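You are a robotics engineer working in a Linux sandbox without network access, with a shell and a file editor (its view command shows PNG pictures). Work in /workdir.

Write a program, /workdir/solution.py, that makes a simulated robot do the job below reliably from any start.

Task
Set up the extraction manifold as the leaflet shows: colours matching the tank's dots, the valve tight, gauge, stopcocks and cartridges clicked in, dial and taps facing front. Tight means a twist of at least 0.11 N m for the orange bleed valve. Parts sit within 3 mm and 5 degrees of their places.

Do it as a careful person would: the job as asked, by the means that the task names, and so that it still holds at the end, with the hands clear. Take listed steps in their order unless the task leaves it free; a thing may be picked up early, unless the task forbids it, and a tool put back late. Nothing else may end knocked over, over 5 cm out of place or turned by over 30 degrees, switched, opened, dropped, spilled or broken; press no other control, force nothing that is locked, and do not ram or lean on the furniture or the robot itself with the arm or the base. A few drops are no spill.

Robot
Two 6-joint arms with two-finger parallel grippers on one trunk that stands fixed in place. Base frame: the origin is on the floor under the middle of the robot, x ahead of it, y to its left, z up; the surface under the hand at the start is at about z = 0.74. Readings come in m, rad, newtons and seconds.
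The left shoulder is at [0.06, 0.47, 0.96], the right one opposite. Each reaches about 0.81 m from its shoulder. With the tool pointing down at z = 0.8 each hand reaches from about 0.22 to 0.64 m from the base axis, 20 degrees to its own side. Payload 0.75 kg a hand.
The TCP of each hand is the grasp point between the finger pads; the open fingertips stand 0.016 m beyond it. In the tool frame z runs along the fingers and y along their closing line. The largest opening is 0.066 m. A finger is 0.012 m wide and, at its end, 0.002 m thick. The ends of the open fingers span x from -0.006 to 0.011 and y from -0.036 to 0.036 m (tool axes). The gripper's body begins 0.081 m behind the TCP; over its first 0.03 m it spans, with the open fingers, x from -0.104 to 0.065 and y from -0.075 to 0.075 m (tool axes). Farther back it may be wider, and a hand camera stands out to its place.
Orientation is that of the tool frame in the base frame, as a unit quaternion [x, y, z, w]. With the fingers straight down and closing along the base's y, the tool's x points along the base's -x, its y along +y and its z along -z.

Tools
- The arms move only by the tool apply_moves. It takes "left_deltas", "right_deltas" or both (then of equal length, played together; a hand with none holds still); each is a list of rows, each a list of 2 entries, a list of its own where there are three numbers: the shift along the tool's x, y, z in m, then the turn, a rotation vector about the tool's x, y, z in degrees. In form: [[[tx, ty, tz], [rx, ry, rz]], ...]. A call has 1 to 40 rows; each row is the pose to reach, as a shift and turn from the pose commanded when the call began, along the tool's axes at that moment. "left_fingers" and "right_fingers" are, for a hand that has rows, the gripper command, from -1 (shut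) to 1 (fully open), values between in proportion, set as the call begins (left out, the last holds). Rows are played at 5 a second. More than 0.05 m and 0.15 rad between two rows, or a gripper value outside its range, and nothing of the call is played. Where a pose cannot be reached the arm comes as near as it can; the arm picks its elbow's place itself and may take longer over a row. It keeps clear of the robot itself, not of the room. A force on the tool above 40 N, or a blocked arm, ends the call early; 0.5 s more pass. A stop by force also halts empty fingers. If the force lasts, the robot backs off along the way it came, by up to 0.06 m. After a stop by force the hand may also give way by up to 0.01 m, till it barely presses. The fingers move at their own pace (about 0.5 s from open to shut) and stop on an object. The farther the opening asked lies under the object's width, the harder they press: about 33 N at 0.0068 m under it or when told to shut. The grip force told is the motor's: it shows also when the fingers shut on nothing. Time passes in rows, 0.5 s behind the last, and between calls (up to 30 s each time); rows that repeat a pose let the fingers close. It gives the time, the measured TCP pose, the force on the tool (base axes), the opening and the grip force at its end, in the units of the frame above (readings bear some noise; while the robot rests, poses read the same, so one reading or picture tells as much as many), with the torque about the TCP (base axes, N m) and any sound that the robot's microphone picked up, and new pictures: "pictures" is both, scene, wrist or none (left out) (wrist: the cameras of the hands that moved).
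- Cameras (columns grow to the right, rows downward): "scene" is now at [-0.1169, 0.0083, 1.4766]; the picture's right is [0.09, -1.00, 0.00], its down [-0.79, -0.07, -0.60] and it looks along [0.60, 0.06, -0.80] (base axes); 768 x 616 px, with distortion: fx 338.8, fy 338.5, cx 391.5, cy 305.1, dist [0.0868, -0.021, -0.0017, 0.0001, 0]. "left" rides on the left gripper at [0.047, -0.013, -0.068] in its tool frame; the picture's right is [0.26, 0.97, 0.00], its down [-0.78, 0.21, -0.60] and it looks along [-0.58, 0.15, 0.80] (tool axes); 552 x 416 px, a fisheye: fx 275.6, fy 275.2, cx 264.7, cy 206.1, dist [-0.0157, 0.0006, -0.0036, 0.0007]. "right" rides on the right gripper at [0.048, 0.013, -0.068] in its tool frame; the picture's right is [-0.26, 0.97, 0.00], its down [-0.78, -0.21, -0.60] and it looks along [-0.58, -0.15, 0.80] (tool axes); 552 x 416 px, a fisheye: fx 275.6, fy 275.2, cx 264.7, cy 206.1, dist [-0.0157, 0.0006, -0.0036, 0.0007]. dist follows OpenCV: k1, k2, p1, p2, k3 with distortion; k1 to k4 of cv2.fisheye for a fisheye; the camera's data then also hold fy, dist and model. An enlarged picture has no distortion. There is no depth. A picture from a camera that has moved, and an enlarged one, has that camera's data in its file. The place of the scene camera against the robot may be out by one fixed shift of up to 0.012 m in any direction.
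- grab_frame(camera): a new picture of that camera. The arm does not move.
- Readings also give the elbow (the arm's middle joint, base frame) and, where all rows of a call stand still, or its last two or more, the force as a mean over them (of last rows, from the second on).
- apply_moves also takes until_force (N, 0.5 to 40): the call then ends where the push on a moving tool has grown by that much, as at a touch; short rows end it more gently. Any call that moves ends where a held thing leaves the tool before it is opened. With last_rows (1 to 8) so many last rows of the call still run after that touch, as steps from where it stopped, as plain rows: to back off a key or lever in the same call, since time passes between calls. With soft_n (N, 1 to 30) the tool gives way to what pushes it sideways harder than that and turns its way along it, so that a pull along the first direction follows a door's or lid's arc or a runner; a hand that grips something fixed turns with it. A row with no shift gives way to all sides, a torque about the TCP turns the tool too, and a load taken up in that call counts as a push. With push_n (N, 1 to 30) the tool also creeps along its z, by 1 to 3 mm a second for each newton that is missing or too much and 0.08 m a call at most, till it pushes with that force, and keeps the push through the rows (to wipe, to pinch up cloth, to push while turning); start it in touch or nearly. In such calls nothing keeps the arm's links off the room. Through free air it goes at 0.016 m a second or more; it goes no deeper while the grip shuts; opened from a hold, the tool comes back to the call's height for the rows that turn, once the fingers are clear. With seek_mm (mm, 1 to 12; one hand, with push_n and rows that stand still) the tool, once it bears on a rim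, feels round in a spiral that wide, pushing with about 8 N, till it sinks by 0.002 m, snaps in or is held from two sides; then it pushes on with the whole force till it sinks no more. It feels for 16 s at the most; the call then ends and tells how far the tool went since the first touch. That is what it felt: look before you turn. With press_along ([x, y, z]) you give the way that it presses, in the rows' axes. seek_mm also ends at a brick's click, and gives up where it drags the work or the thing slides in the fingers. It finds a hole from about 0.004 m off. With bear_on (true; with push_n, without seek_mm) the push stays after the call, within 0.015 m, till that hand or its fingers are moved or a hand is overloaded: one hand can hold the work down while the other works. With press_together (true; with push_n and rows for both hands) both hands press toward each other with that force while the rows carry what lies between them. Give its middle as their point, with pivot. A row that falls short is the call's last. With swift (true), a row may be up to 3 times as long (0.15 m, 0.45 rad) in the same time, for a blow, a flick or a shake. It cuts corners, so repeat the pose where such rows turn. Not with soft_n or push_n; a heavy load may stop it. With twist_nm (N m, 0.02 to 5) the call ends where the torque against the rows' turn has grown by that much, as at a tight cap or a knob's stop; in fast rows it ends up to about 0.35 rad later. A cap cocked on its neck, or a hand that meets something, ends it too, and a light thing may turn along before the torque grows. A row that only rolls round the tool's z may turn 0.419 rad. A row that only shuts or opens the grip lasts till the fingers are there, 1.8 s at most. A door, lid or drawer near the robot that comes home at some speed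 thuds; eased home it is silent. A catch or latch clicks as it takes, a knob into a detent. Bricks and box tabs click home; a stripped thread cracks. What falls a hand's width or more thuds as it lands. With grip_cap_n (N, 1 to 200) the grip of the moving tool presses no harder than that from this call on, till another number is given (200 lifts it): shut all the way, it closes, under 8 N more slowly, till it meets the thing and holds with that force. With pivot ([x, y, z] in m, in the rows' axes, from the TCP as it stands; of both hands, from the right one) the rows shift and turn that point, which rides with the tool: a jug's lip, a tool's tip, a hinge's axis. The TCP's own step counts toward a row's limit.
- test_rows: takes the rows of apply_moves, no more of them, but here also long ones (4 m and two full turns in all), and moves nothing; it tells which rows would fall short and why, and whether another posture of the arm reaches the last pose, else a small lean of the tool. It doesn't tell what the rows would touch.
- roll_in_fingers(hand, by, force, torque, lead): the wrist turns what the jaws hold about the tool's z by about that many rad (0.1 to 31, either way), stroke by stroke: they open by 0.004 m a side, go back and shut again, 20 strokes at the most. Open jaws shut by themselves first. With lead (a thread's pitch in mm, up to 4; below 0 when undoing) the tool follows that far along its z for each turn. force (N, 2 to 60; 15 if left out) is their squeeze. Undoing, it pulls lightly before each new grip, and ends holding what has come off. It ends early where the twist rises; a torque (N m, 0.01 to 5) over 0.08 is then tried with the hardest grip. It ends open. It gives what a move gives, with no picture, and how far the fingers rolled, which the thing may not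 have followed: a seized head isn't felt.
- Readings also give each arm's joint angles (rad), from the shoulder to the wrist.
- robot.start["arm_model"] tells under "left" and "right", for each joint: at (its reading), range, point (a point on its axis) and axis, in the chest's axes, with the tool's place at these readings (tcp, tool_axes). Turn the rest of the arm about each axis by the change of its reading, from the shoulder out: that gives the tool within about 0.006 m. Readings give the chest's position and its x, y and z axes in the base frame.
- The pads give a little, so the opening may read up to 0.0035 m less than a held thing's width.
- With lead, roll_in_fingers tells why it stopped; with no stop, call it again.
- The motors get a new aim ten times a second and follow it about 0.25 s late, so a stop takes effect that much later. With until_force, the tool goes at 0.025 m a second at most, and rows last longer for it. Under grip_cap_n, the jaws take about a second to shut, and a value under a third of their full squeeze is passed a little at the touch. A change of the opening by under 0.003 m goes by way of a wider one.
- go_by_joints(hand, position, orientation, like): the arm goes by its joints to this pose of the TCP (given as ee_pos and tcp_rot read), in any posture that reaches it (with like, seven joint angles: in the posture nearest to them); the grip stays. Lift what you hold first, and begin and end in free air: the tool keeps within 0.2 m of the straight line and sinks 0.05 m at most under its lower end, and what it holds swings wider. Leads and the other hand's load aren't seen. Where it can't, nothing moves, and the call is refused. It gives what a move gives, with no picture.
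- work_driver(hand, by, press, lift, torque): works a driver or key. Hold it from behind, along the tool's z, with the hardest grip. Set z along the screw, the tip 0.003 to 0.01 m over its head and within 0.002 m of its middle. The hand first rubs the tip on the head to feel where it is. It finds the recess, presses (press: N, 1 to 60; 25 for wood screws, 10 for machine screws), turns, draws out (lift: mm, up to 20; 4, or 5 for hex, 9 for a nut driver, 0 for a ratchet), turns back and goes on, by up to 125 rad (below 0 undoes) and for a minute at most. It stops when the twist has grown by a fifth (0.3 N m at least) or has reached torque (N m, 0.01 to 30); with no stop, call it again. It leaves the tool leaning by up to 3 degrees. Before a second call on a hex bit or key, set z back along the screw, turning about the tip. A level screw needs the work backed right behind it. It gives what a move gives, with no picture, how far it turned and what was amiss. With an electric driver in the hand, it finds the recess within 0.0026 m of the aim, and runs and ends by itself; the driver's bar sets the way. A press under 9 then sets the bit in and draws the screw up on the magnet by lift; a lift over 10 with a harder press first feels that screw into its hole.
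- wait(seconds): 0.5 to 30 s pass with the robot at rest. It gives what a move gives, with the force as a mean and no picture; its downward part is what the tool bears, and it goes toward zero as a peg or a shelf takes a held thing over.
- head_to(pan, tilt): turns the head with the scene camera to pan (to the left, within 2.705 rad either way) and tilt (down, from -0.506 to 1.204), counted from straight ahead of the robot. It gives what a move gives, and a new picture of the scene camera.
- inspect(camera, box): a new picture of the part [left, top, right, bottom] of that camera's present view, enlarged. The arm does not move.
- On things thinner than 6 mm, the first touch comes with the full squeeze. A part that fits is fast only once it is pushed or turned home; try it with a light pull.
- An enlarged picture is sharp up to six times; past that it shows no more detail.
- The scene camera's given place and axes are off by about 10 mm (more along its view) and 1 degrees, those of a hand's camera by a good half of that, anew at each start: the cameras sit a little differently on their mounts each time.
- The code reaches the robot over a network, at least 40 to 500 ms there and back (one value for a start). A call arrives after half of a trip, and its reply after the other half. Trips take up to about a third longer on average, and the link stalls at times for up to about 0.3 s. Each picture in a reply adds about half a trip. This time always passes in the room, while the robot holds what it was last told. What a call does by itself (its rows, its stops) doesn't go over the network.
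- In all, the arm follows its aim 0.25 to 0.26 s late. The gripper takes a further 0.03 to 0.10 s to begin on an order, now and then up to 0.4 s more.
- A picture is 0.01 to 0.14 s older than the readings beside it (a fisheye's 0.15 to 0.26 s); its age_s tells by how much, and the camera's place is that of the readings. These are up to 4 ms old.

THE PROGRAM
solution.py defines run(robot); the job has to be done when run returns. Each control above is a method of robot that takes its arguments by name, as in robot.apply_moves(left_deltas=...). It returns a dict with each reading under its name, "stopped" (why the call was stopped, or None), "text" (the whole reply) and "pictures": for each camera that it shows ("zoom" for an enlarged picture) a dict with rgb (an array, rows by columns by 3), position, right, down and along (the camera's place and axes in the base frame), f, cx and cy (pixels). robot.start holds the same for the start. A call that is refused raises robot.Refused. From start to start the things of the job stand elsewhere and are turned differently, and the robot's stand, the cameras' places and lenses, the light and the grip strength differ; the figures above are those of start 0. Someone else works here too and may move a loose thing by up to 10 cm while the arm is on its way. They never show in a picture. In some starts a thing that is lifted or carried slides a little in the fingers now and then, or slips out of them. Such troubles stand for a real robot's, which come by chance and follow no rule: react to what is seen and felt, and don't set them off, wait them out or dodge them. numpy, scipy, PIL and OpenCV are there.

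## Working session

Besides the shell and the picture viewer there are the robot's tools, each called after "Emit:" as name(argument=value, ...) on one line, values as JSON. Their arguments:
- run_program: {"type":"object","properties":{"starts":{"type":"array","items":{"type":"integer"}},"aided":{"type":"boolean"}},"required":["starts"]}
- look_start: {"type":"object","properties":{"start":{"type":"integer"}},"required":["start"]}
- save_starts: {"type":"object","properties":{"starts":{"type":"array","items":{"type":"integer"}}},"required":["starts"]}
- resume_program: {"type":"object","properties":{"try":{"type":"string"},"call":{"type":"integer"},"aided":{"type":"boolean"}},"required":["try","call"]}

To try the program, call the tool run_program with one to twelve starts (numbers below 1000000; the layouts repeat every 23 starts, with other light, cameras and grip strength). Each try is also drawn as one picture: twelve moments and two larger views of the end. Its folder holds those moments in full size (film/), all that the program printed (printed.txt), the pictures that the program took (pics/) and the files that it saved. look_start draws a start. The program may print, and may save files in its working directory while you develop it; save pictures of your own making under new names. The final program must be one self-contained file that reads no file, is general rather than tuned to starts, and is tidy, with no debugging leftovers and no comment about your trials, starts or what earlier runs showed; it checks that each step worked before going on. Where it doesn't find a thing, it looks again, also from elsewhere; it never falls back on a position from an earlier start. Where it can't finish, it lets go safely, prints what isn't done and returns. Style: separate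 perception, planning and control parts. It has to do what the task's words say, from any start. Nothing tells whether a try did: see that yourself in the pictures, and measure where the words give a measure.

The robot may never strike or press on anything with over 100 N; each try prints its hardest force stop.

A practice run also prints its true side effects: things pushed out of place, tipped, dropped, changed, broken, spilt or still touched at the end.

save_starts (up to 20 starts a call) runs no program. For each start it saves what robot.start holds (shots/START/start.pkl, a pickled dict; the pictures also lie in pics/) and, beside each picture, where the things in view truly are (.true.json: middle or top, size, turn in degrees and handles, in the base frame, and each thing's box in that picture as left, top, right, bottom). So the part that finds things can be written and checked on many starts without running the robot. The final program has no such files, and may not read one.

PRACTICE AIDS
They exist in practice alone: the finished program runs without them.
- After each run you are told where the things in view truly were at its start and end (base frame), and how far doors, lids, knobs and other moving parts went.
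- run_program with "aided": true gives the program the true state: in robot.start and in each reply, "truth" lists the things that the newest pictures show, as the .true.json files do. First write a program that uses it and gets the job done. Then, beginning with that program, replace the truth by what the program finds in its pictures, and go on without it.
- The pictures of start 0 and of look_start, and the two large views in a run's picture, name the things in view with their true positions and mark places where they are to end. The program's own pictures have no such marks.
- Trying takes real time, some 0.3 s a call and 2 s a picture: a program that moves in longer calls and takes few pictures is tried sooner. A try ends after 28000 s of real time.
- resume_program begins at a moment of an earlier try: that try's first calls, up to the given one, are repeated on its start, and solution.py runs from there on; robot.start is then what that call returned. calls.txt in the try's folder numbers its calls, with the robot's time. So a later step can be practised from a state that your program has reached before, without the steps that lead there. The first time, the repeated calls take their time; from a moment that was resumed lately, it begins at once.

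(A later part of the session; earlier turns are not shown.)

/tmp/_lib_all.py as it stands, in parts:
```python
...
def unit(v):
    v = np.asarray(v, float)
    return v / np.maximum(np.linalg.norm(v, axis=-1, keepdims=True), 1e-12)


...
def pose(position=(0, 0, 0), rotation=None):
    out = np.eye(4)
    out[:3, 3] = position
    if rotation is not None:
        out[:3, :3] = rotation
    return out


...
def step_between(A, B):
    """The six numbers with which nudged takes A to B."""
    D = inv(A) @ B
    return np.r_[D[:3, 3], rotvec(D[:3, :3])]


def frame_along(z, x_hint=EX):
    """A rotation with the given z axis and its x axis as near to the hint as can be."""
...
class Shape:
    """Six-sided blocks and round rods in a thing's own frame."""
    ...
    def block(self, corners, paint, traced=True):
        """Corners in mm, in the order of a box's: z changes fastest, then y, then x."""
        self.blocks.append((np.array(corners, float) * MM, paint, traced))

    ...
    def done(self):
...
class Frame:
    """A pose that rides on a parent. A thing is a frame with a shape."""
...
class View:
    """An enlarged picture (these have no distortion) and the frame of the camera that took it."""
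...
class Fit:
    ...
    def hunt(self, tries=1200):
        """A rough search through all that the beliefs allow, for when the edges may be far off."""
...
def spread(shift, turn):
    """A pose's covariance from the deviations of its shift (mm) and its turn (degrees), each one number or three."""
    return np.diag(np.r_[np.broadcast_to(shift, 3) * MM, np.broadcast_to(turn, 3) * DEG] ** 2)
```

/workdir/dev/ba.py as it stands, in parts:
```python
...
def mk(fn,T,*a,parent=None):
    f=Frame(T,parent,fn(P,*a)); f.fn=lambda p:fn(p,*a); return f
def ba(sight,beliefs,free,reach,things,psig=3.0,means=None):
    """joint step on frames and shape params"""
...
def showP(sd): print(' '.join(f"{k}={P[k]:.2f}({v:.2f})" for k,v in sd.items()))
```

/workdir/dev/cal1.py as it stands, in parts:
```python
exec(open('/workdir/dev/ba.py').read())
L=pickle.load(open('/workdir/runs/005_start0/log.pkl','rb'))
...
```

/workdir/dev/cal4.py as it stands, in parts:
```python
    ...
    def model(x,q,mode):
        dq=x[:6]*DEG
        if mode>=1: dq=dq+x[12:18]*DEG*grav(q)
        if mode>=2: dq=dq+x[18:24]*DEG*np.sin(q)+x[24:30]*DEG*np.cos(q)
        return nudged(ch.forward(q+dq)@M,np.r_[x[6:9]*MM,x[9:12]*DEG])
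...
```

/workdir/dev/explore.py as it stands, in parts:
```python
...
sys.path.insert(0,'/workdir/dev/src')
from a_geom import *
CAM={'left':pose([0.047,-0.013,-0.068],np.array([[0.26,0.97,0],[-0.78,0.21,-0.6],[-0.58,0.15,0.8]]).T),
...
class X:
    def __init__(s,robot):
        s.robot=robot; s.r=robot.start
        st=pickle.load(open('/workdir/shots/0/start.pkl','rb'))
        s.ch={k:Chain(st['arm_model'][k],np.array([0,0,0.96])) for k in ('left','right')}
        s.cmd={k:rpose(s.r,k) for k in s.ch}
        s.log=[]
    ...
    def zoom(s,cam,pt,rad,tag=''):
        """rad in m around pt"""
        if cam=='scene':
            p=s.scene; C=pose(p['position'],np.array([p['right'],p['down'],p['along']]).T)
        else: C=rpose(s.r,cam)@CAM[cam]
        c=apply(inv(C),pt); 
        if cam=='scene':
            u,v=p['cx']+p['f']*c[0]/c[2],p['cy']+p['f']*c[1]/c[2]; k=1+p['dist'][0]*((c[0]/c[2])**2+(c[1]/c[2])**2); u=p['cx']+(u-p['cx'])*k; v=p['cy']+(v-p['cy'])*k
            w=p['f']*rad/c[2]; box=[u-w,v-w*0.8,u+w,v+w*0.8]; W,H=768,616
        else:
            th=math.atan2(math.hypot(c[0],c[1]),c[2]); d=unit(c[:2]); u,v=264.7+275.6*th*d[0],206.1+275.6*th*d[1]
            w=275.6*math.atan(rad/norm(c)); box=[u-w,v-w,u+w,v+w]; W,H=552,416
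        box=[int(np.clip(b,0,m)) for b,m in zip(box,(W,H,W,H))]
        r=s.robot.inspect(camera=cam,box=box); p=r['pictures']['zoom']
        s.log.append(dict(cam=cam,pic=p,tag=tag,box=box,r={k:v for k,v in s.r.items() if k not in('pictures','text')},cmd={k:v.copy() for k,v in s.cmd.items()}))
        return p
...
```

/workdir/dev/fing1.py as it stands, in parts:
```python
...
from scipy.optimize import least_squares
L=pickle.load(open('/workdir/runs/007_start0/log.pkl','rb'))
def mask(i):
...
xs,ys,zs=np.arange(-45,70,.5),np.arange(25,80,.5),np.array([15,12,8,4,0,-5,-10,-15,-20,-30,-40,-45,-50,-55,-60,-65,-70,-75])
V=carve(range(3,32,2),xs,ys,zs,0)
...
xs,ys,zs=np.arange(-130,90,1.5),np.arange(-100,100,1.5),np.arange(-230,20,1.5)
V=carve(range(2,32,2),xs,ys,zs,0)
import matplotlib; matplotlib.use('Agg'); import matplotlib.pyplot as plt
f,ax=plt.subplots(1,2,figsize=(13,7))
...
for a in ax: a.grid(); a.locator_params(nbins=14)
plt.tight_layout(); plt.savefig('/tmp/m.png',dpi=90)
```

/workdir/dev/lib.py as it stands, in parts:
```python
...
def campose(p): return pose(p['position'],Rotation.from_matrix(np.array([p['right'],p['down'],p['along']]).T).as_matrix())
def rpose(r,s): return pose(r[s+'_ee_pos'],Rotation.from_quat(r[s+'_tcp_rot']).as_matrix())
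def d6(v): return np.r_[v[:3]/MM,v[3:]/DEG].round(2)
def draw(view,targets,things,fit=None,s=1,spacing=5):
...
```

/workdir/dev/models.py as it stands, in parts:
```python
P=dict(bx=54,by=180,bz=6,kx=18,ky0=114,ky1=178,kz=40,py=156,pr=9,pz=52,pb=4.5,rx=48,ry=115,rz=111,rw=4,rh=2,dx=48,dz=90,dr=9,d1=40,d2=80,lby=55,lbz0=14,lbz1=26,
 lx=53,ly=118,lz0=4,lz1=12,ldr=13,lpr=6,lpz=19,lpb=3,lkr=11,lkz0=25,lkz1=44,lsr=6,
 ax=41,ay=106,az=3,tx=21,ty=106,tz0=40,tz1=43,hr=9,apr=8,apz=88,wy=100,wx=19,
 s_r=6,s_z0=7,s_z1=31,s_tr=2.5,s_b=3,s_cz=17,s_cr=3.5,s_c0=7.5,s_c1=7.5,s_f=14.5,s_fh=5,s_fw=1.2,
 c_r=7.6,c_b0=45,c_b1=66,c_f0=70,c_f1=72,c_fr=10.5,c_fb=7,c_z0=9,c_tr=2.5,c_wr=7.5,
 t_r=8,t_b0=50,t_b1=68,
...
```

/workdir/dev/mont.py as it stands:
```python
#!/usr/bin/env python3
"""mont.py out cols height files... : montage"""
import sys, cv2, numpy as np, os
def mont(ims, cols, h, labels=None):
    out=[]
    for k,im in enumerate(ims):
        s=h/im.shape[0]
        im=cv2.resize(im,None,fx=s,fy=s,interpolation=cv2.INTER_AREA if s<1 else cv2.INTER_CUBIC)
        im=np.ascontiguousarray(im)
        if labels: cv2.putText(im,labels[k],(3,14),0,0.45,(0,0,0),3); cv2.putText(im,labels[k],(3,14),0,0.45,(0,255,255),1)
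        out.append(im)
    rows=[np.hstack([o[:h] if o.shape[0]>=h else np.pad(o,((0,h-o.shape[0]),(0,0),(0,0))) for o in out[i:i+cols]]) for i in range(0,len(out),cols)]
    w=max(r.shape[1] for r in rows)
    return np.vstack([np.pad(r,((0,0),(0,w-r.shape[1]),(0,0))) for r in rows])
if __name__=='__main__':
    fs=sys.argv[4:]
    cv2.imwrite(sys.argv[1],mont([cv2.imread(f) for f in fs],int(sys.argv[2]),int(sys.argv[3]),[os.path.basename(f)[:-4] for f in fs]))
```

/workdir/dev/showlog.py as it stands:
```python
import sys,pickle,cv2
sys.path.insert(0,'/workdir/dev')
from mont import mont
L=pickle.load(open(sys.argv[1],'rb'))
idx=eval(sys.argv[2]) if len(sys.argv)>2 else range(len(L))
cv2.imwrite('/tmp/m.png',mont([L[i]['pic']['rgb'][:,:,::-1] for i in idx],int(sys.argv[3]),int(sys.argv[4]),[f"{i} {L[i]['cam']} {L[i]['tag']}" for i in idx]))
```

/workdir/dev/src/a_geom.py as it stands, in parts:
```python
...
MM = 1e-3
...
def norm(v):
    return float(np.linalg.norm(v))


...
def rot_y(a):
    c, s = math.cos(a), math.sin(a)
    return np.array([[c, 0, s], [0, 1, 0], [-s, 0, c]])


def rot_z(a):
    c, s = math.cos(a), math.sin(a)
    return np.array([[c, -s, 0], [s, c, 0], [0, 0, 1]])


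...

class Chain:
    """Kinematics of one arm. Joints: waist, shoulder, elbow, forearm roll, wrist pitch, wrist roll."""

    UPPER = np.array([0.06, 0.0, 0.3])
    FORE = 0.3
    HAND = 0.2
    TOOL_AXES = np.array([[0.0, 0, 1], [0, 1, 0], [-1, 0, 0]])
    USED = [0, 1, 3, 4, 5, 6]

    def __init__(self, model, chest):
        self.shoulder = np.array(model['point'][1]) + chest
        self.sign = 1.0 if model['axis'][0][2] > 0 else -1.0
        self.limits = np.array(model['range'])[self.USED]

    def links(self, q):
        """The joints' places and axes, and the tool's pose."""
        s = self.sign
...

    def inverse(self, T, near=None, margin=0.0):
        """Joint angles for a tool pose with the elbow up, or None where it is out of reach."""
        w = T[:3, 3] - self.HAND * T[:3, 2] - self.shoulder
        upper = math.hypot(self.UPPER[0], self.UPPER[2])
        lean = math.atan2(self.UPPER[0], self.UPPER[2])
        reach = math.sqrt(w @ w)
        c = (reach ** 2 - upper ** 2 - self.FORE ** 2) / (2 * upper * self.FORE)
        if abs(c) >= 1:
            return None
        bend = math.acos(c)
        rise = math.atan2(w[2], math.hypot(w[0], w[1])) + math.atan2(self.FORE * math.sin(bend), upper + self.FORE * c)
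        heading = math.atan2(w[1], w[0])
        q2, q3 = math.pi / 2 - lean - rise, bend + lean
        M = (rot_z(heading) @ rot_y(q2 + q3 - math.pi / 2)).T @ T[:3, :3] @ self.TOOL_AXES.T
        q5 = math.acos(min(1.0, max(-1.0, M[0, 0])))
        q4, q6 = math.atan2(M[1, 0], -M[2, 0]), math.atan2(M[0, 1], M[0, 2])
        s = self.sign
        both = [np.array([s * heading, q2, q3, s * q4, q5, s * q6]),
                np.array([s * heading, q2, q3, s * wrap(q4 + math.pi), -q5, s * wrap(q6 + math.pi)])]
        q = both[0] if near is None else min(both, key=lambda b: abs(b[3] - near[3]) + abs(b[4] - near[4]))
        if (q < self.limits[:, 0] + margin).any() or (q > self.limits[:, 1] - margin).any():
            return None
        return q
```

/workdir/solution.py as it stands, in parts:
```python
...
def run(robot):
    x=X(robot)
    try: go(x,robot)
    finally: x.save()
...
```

```bash
cd /workdir; cat > dev/fing2.py <<'E'
src=open('/workdir/dev/fing1.py').read()
exec(src[:src.index('import matplotlib')].replace('print(','(lambda *a:0)('))
def show(D,ext):
    im=cv2.cvtColor(cv2.resize((255-255*(D.T[::-1]/D.max())**.5).astype(np.uint8),None,fx=4,fy=4,interpolation=0),cv2.COLOR_GRAY2BGR)
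    for v in range(-220,101,20):
        a=int((v-ext[0])/1.5*4); b=im.shape[0]-int((v-zs[0])/1.5*4)
        cv2.line(im,(a,0),(a,999),(255,150,0),1); cv2.putText(im,str(v),(a+2,12),0,.4,(0,0,255)); cv2.line(im,(0,b),(999,b),(255,150,0),1); cv2.putText(im,str(v),(2,b-2),0,.4,(0,0,255))
    return im
cv2.imwrite('/tmp/m1.png',np.hstack([show(V.sum(1),xs),show(V.sum(0),ys)]))
exec(open('/workdir/dev/ba.py').read())
L=pickle.load(open('/workdir/runs/007_start0/log.pkl','rb'))
P.clear(); P.update(a0=-2,a1=8,b0=-17.5,b1=20,i0=4.5,i1=4.5,t=2,o0=20,o1=18,it=0)
def finger(p,s):
    g=type('G',(),p); S=Shape()
    S.block([(g.b0,s*g.i0,-25),(g.a0,s*g.it,16),(g.b0,s*g.o0,-25),(g.a0,s*g.t,16),(g.b1,s*g.i1,-25),(g.a1,s*g.it,16),(g.b1,s*g.o1,-25),(g.a1,s*g.t,16)],ROBOT)
    S.block([(-31,s*7,-52),(g.b0,s*g.i0,-25),(-31,s*32,-52),(g.b0,s*g.o0,-25),(33,s*7,-52),(g.b1,s*g.i1,-25),(33,s*32,-52),(g.b1,s*g.o1,-25)],ROBOT,False)
    return S.done()
def mount(h):
    s=1 if h=='left' else -1
    z=unit([-0.5765,0.153*s,0.8025]); return pose([0.0475,-0.0125*s,-0.068],frame_along(z,np.array([0.257*s,0.9665,0])))
sight=[];bel={};things=[];means={}
def pair(par,w): 
    f=[mk(finger,pose([0,s*w/2,0]),s,parent=par) for s in (-1,1)]; things.extend(f); return f
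p=L[3]['pic']; T0=rpose(L[3]['r'],'right')[:3,3]
off=Frame(pose(T0+x[:3]*MM,rot(x[3:6]*DEG))); bel[off]=spread(5,2); cam=Frame(campose(p))
for i in range(3,32,2):
    T=rpose(L[i]['r'],'right'); T[:3,3]-=T0
    t=Frame(T,off); bel[t]=spread(.5,.25); means[t]=T.copy()
    f=pair(t,L[i]['r']['right_gripper_width']); sight.append((View(L[i]['pic'],cam),f,f))
M={h:Frame(mount(h)) for h in('left','right')}
for h in M:
    ss=[]
    for i in range(32,len(L)):
        if L[i]['cam']==h:
            f=pair(None,L[i]['r'][h+'_gripper_width']); ss.append((View(L[i]['pic'],M[h]),f,f))
    Fit(ss,{M[h]:spread(4,1)}).hunt().run([.003,.002]); sight+=ss; bel[M[h]]=spread(4,1)
for r in (.003,.003,.002,.002,.001,.001,.0007,.0007):
    F,sd=ba(sight,bel,[k for k in P],r,things,means=means)
showP(sd)
for h in M: print(h,d6(step_between(mount(h),M[h].local)),d6(step_between(np.eye(4),inv(rpose(L[-1 if h=='left' else 32]['r'],h))@campose(L[-1 if h=='left' else 32]['pic'])@inv(mount(h)))))
print([L[i]['r'][L[i]['cam']+'_gripper_width'] for i in range(32,len(L))])
cv2.imwrite('/tmp/m.png',mont([draw(*sight[k],F) for k in (1,4,8,12,15,17,19,23)],4,400))
E
python dev/fing2.py; python dev/cal4.py | grep -E "^(left|right) 0"
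```

```text
a0=-1.48(0.17) a1=8.48(0.17) b0=-17.05(0.18) b1=16.37(0.18) i0=4.27(0.05) i1=4.09(0.09) t=1.38(0.07) o0=19.64(0.13) o1=19.90(0.09) it=-0.13(0.04)
left [-0.2   1.75 -3.22  0.57 -0.01  0.73] [-0.48 -0.58 -0.02  0.02 -0.05 -0.01]
right [-3.61 -1.9   3.08  0.08 -0.5  -0.67] [ 0.92 -0.14  0.16 -0.01  0.09 -0.01]
[0.066, 0.0399, 0.02, 0.0099, 0.0, 0.066, 0.0397, 0.0201, 0.0097, 0.0002]
left 0 rms [2.03 1.44 0.77 0.22 0.18 0.17] [-0.7 -0.5  0.9  3.1 -1.2 -2.3  1.7  0.8 -5.8  0.1 -0.3  0.7]
right 0 rms [1.56 1.64 1.2  0.41 0.26 0.15] [-0.1 -0.7  1.1  0.6 -1.4 -0.9 -3.  -2.7  1.1 -0.2 -1.5  0.8]
```

View /tmp/m.png

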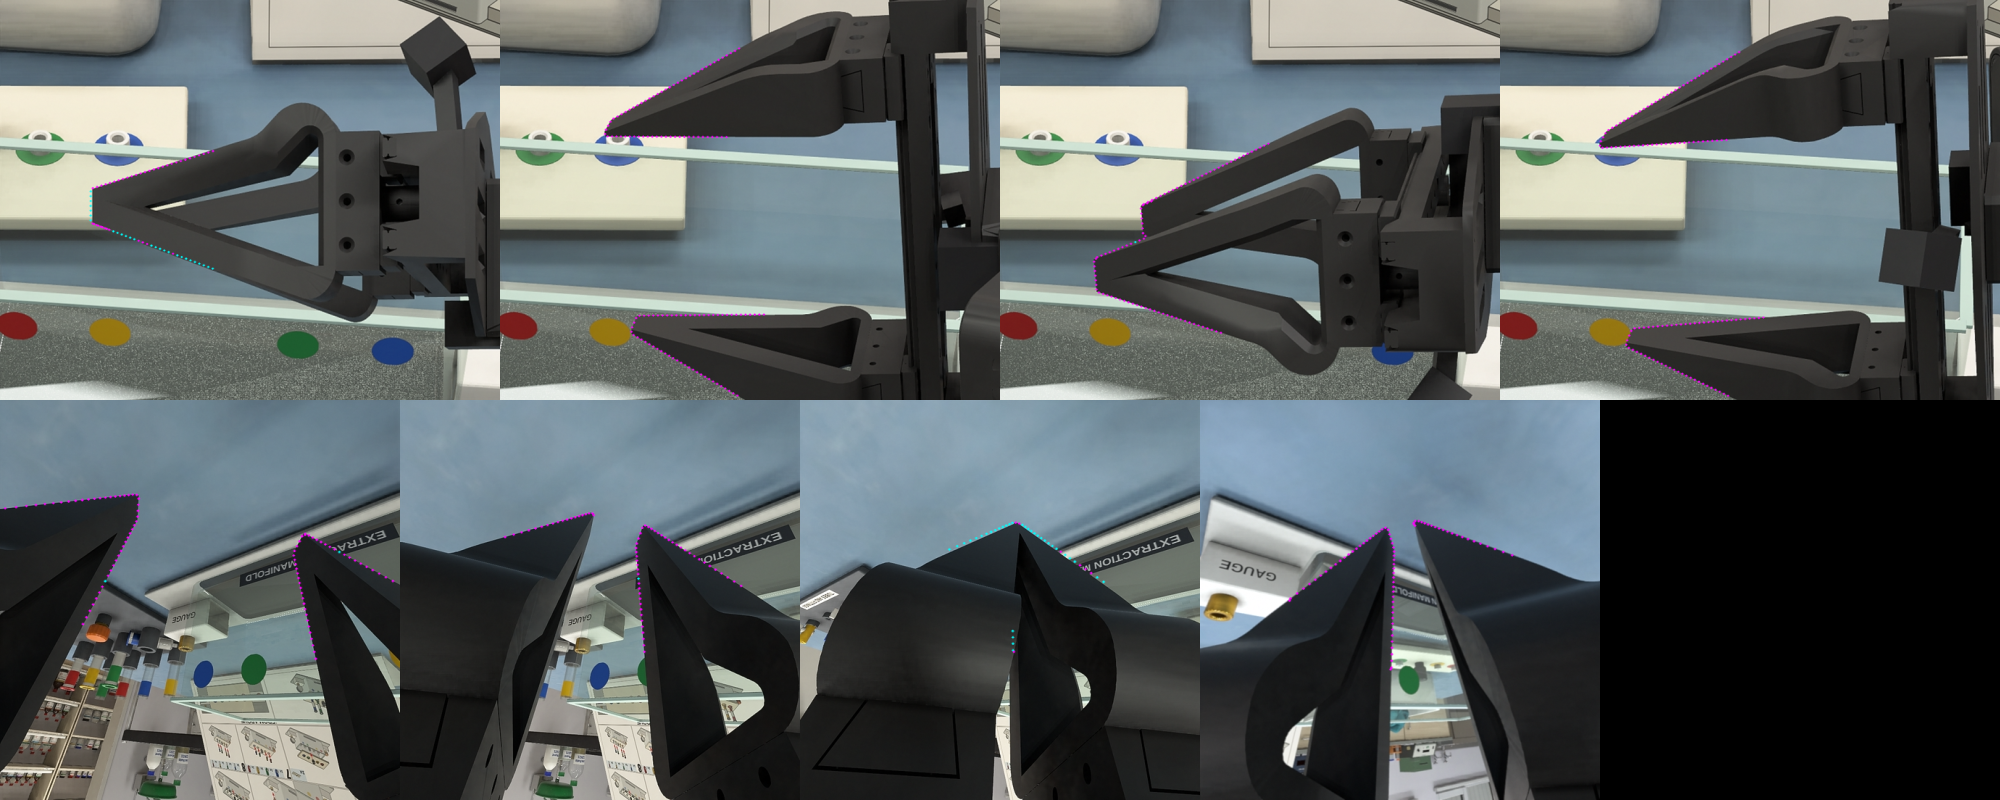

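View /tmp/m1.png

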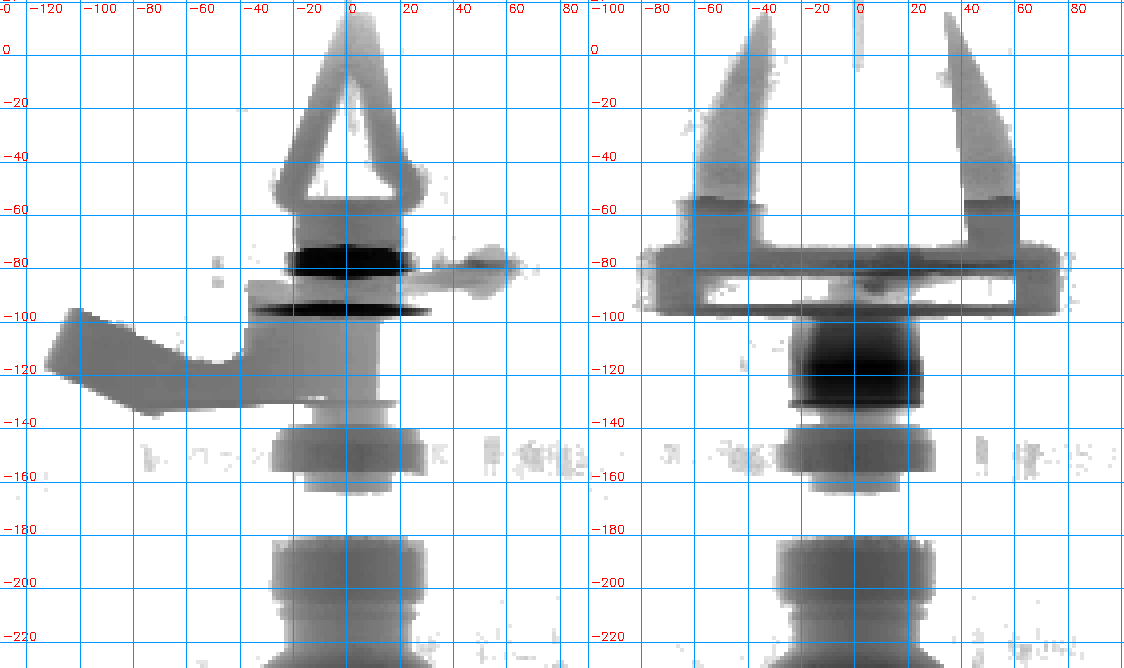

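```bash
cd /workdir
python - <<'E'
import re
p='/workdir/dev/src/a_geom.py'; s=open(p).read()
s=s[:s.index('    def inverse(self, T, near=None')]+'''    def inverse(self, T):
        """Joint angles for a tool pose, or for a stack of them, with the elbow up; NaN where it is out of reach."""
        w = T[..., :3, 3] - self.HAND * T[..., :3, 2] - self.shoulder
        upper, lean = math.hypot(self.UPPER[0], self.UPPER[2]), math.atan2(self.UPPER[0], self.UPPER[2])
        c = ((w * w).sum(-1) - upper ** 2 - self.FORE ** 2) / (2 * upper * self.FORE)
        bend = np.arccos(np.where(np.abs(c) < 1, c, np.nan))
        heading = np.arctan2(w[..., 1], w[..., 0])
        rise = (np.arctan2(w[..., 2], np.hypot(w[..., 0], w[..., 1]))
                + np.arctan2(self.FORE * np.sin(bend), upper + self.FORE * c))
        dip = bend - rise
        ch, sh, cd, sd = np.cos(heading), np.sin(heading), np.cos(dip), np.sin(dip)
        fore = np.stack([np.stack(axis, -1) for axis in ((ch * cd, sh * cd, -sd), (-sh, ch, 0 * ch), (ch * sd, sh * sd, cd))], -2)
        M = fore @ T[..., :3, :3] @ self.TOOL_AXES.T
        s = self.sign
        return np.stack([s * heading, math.pi / 2 - lean - rise, bend + lean, s * np.arctan2(M[..., 1, 0], -M[..., 2, 0]),
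                         np.arccos(np.clip(M[..., 0, 0], -1, 1)), s * np.arctan2(M[..., 0, 1], M[..., 0, 2])], -1)

    def room(self, q):
        """How far joint angles are from the nearest limit, the stretched elbow and the straight wrist; below 0 beyond."""
        return np.nan_to_num(np.minimum(q - self.limits[:, 0], self.limits[:, 1] - q).min(-1), nan=-1.0)
'''
s=s.replace("""        self.limits = np.array(model['range'])[self.USED]
""","""        self.limits = np.array(model['range'])[self.USED]
        self.limits[2, 0] = max(self.limits[2, 0], 0.36)
        self.limits[4, 0] = max(self.limits[4, 0], 0.15)
""")
s=s.replace('''class Chain:''','''def leaning(heading, lean):
    """The tool's axes when it points down but leans so that its fingers go toward the heading."""
    return rot_z(heading) @ rot_y(-lean) @ np.diag([-1.0, 1, -1])


class Chain:''')
open('/workdir/dev/a_geom_old.py','w').write(open(p).read())
open(p,'w').write(s)
import pickle
st=pickle.load(open('/workdir/shots/0/start.pkl','rb'))
print(st['arm_model']['left']['range'],st['arm_model']['right']['range'])
print({k:(v if k!='rgb' else v.shape) for k,v in st['pictures']['left'].items()})
print({k:(v if k!='rgb' else v.shape) for k,v in st['pictures']['scene'].items()})
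E
sed -i "s#from a_geom import \*#sys.path.insert(0,'/workdir/dev')\nfrom a_geom_old import *#" dev/explore.py
cat > dev/src/b_solid.py <<'E'

# ======================================================================================
# Shapes
# ======================================================================================

(UNKNOWN, RED, YELLOW, GREEN, BLUE, ORANGE, BRASS, WHITE, BLACK, GREY, MINT, TABLE, HOLE, GLASS,
 ROBOT) = range(15)
COLOURS = {RED: 'red', YELLOW: 'yellow', GREEN: 'green', BLUE: 'blue'}
VAGUE = (UNKNOWN, HOLE)
NO_EDGES, TOP_EDGES, ALL_EDGES = range(3)


class Shape:
    """Six-sided blocks and round rods in a thing's own frame. They are entered in mm; glass is solid but unseen."""

    FACES = [(0, 1, 3, 2), (4, 6, 7, 5), (0, 4, 5, 1), (2, 3, 7, 6), (0, 2, 6, 4), (1, 5, 7, 3)]
    EDGES = [(i, i | b) for i in range(8) for b in (1, 2, 4) if not i & b]

    def __init__(self):
        self.blocks, self.rods = [], []

    def block(self, corners, paint, traced=ALL_EDGES):
        """Corners in the order of a box's: z changes fastest, then y, then x."""
        self.blocks.append((np.array(corners, float) * MM, paint, NO_EDGES if paint == GLASS else traced))

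    def box(self, x, y, z, paint, traced=ALL_EDGES):
        self.block(list(itertools.product(sorted(x), sorted(y), sorted(z))), paint, traced)

    def rod(self, a, b, radius, paint, bore=0.0, traced=ALL_EDGES):
        self.rods.append((np.array(a, float) * MM, np.array(b, float) * MM, radius * MM, bore * MM, paint,
                          NO_EDGES if paint == GLASS else traced))

    def post(self, x, y, z, radius, paint, bore=0.0, traced=ALL_EDGES):
        self.rod((x, y, z[0]), (x, y, z[1]), radius, paint, bore, traced)

    def done(self):
        self.corners = corners = np.array([b[0] for b in self.blocks]).reshape(-1, 8, 3)
        quads = corners[:, self.FACES]
        normals = unit(np.cross(quads[:, :, 2] - quads[:, :, 0], quads[:, :, 3] - quads[:, :, 1]))
        outward = np.sign(np.einsum('kfi,kfi->kf', normals, quads.mean(2) - corners.mean(1)[:, None]))
        self.normals = normals * outward[..., None]
        self.offsets = np.einsum('kfi,kfi->kf', self.normals, quads.mean(2))
        self.lines = np.array([c[list(edge)] for c, _, traced in self.blocks for edge in self.EDGES
                               if traced == ALL_EDGES or (traced == TOP_EDGES and edge[0] & 1)]).reshape(-1, 2, 3)
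        self.base, self.top = (np.array([r[i] for r in self.rods]).reshape(-1, 3) for i in (0, 1))
        self.radius, self.bore, self.traced = (np.array([r[i] for r in self.rods], float) for i in (2, 3, 5))
        self.length = np.linalg.norm(self.top - self.base, axis=1)
        self.axis = unit(self.top - self.base)
        self.paints = np.array([b[1] for b in self.blocks] + [r[4] for r in self.rods])
        self.hull = self.skin(1.0)
        self.middle = (self.hull.min(0) + self.hull.max(0)) / 2
        self.reach = np.linalg.norm(self.hull - self.middle, axis=1).max()
        return self

    def skin(self, spacing):
        """Points all over the solids' faces, at most the spacing apart."""
        def shares(length):
            return np.linspace(0, 1, math.ceil(length / spacing) + 1)

        points = []
        for corners in self.corners:
            steps = [shares(max(norm(corners[i | b] - corners[i]) for i in range(8) if not i & b)) for b in (4, 2, 1)]
            grid = np.stack(np.meshgrid(*steps, indexing='ij'), -1).reshape(-1, 3)
            grid = grid[((grid == 0) | (grid == 1)).any(1)]
            points.append(np.einsum('na,nb,nc,abci->ni', *np.stack([1 - grid.T, grid.T], -1), corners.reshape(2, 2, 2, 3)))
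        for base, top, radius in zip(self.base, self.top, self.radius):
            turns = np.linspace(0, 2 * math.pi, max(12, math.ceil(2 * math.pi * radius / spacing)), endpoint=False)
            ring = radius * np.column_stack([np.cos(turns), np.sin(turns)]) @ frame_along(top - base)[:, :2].T
            points += [base + (top - base) * s + ring for s in shares(norm(top - base))] + [[base, top]]
        return np.vstack(points)

    def distance(self, points):
        """How far each point lies from the nearest solid; below zero inside."""
        flat = (points @ self.normals.reshape(-1, 3).T - self.offsets.ravel()).reshape(len(points), -1, 6)
        flat = np.sqrt((np.maximum(flat, 0) ** 2).sum(2)) + np.minimum(flat.max(2), 0)
        o = points[:, None] - self.base
        height = (o * self.axis).sum(2)
        side = np.sqrt(np.maximum((o * o).sum(2) - height ** 2, 0)) - self.radius
        end = np.abs(height - self.length / 2) - self.length / 2
        round_ = np.hypot(np.maximum(side, 0), np.maximum(end, 0)) + np.minimum(np.maximum(side, end), 0)
        return np.hstack([flat, round_]).min(1)

    def cast(self, eye, rays):
        """Distance to the first seen solid along each unit ray, and its paint."""
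        with np.errstate(divide='ignore', invalid='ignore'):
            slope = (rays @ self.normals.reshape(-1, 3).T).reshape(len(rays), -1, 6)
            t = (self.offsets - self.normals @ eye) / slope
            enter = np.where(slope < 0, t, -np.inf).max(2)
            flat = np.where((enter < np.where(slope > 0, t, np.inf).min(2)) & (enter > 0), enter, np.inf)
            o = eye - self.base
            height, climb = (o * self.axis).sum(1), rays @ self.axis.T
            a, b = 1 - climb ** 2, rays @ o.T - climb * height
            c = (o * o).sum(1) - height ** 2
            root = np.sqrt(b * b - a * (c - self.radius ** 2))
            ends = -height / climb, (self.length - height) / climb
            enter = np.maximum((-b - root) / a, np.minimum(*ends))
            round_ = np.where((enter < np.minimum((root - b) / a, np.maximum(*ends))) & (enter > 0), enter, np.inf)
            bored = a * enter ** 2 + 2 * b * enter + c < self.bore ** 2
        both = np.hstack([flat, round_])
        both[:, self.paints == GLASS] = np.inf
        first, rows = both.argmin(1), np.arange(len(rays))
        hole = np.hstack([np.zeros(flat.shape, bool), bored])[rows, first]
        return both[rows, first], np.where(hole, HOLE, self.paints[first])

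    def outline(self, eye, spacing):
        """Points on the traced edges as seen from the eye, about an angle of spacing apart, and the edges' directions."""
        base, top, axis, radius, bore, traced = (v[self.traced > NO_EDGES] for v in (
            self.base, self.top, self.axis, self.radius, self.bore, self.traced))
        to_eye = eye - base
        to_eye -= axis * (to_eye * axis).sum(1, keepdims=True)
        u = unit(to_eye + 1e-9)
        v = np.cross(axis, u)
        k = np.minimum(radius / np.maximum(np.linalg.norm(to_eye, axis=1), 1e-9), 1)[:, None]
        sides = [radius[:, None] * (k * u + s * np.sqrt(1 - k * k) * v) for s in (-1, 1)]
        lines = np.vstack([self.lines] + [np.stack([base + s, top + s], 1) for s in sides])
        span = np.linalg.norm(unit(lines[:, 0] - eye) - unit(lines[:, 1] - eye), axis=1)
        which, share = self._spread(np.minimum(np.round(span / spacing), 60))
        run = lines[which, 1] - lines[which, 0]
        points, tangents = lines[which, 0] + run * share, unit(run)
        whole = traced == ALL_EDGES
        centres, radii = np.vstack([base, top, base, top]), np.r_[radius * whole, radius, bore * whole, bore]
        count = np.clip(np.round(2 * math.pi * radii / np.linalg.norm(centres - eye, axis=1) / spacing), 10, 60)
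        which, share = self._spread(count * (radii > 0))
        u, v = np.tile(u, (4, 1))[which], np.tile(v, (4, 1))[which]
        c, s = np.cos(2 * math.pi * share), np.sin(2 * math.pi * share)
        return (np.vstack([points, centres[which] + radii[which, None] * (c * u + s * v)]),
                np.vstack([tangents, c * v - s * u]))

    @staticmethod
    def _spread(counts):
        counts = counts.astype(int)
        which = np.repeat(np.arange(len(counts)), counts)
        index = np.arange(len(which)) - np.repeat(np.cumsum(counts) - counts, counts)
        return which, ((index + 0.5) / counts[which])[:, None]
E
python dev/showlog.py runs/005_start0/log.pkl "[0,3,20,17]" 2 560
```

```text
[[-3.05433, 3.05433], [-1.81514, 1.22173], [0.0, 0.0], [0.03491, 3.10669], [-3.05433, 3.05433], [-1.8326, 2.19911], [-3.05433, 3.05433]] [[-3.05433, 3.05433], [-1.81514, 1.22173], [0.0, 0.0], [0.03491, 3.10669], [-3.05433, 3.05433], [-1.8326, 2.19911], [-3.05433, 3.05433]]
{'position': array([0.3014, 0.0491, 1.0457]), 'right': array([-0.2563,  0.9665,  0.0139]), 'down': array([0.7815, 0.1987, 0.5914]), 'along': array([ 0.5688,  0.1624, -0.8063]), 'f': 275.6, 'cx': 264.7, 'cy': 206.1, 'fy': 275.2, 'dist': array([-0.0157,  0.0006, -0.0036,  0.0007]), 'model': 'fisheye', 'age_s': 0.197, 'rgb': (416, 552, 3)}
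{'position': array([-0.1169,  0.0083,  1.4766]), 'right': array([ 0.0915, -0.9958,  0.    ]), 'down': array([-0.7948, -0.073 , -0.6025]), 'along': array([ 0.6   ,  0.0551, -0.7981]), 'f': 338.8, 'cx': 391.5, 'cy': 305.1, 'fy': 338.5, 'dist': array([ 0.0868, -0.021 , -0.0017,  0.0001,  0.    ]), 'model': 'radial', 'age_s': 0.029, 'rgb': (616, 768, 3)}
```

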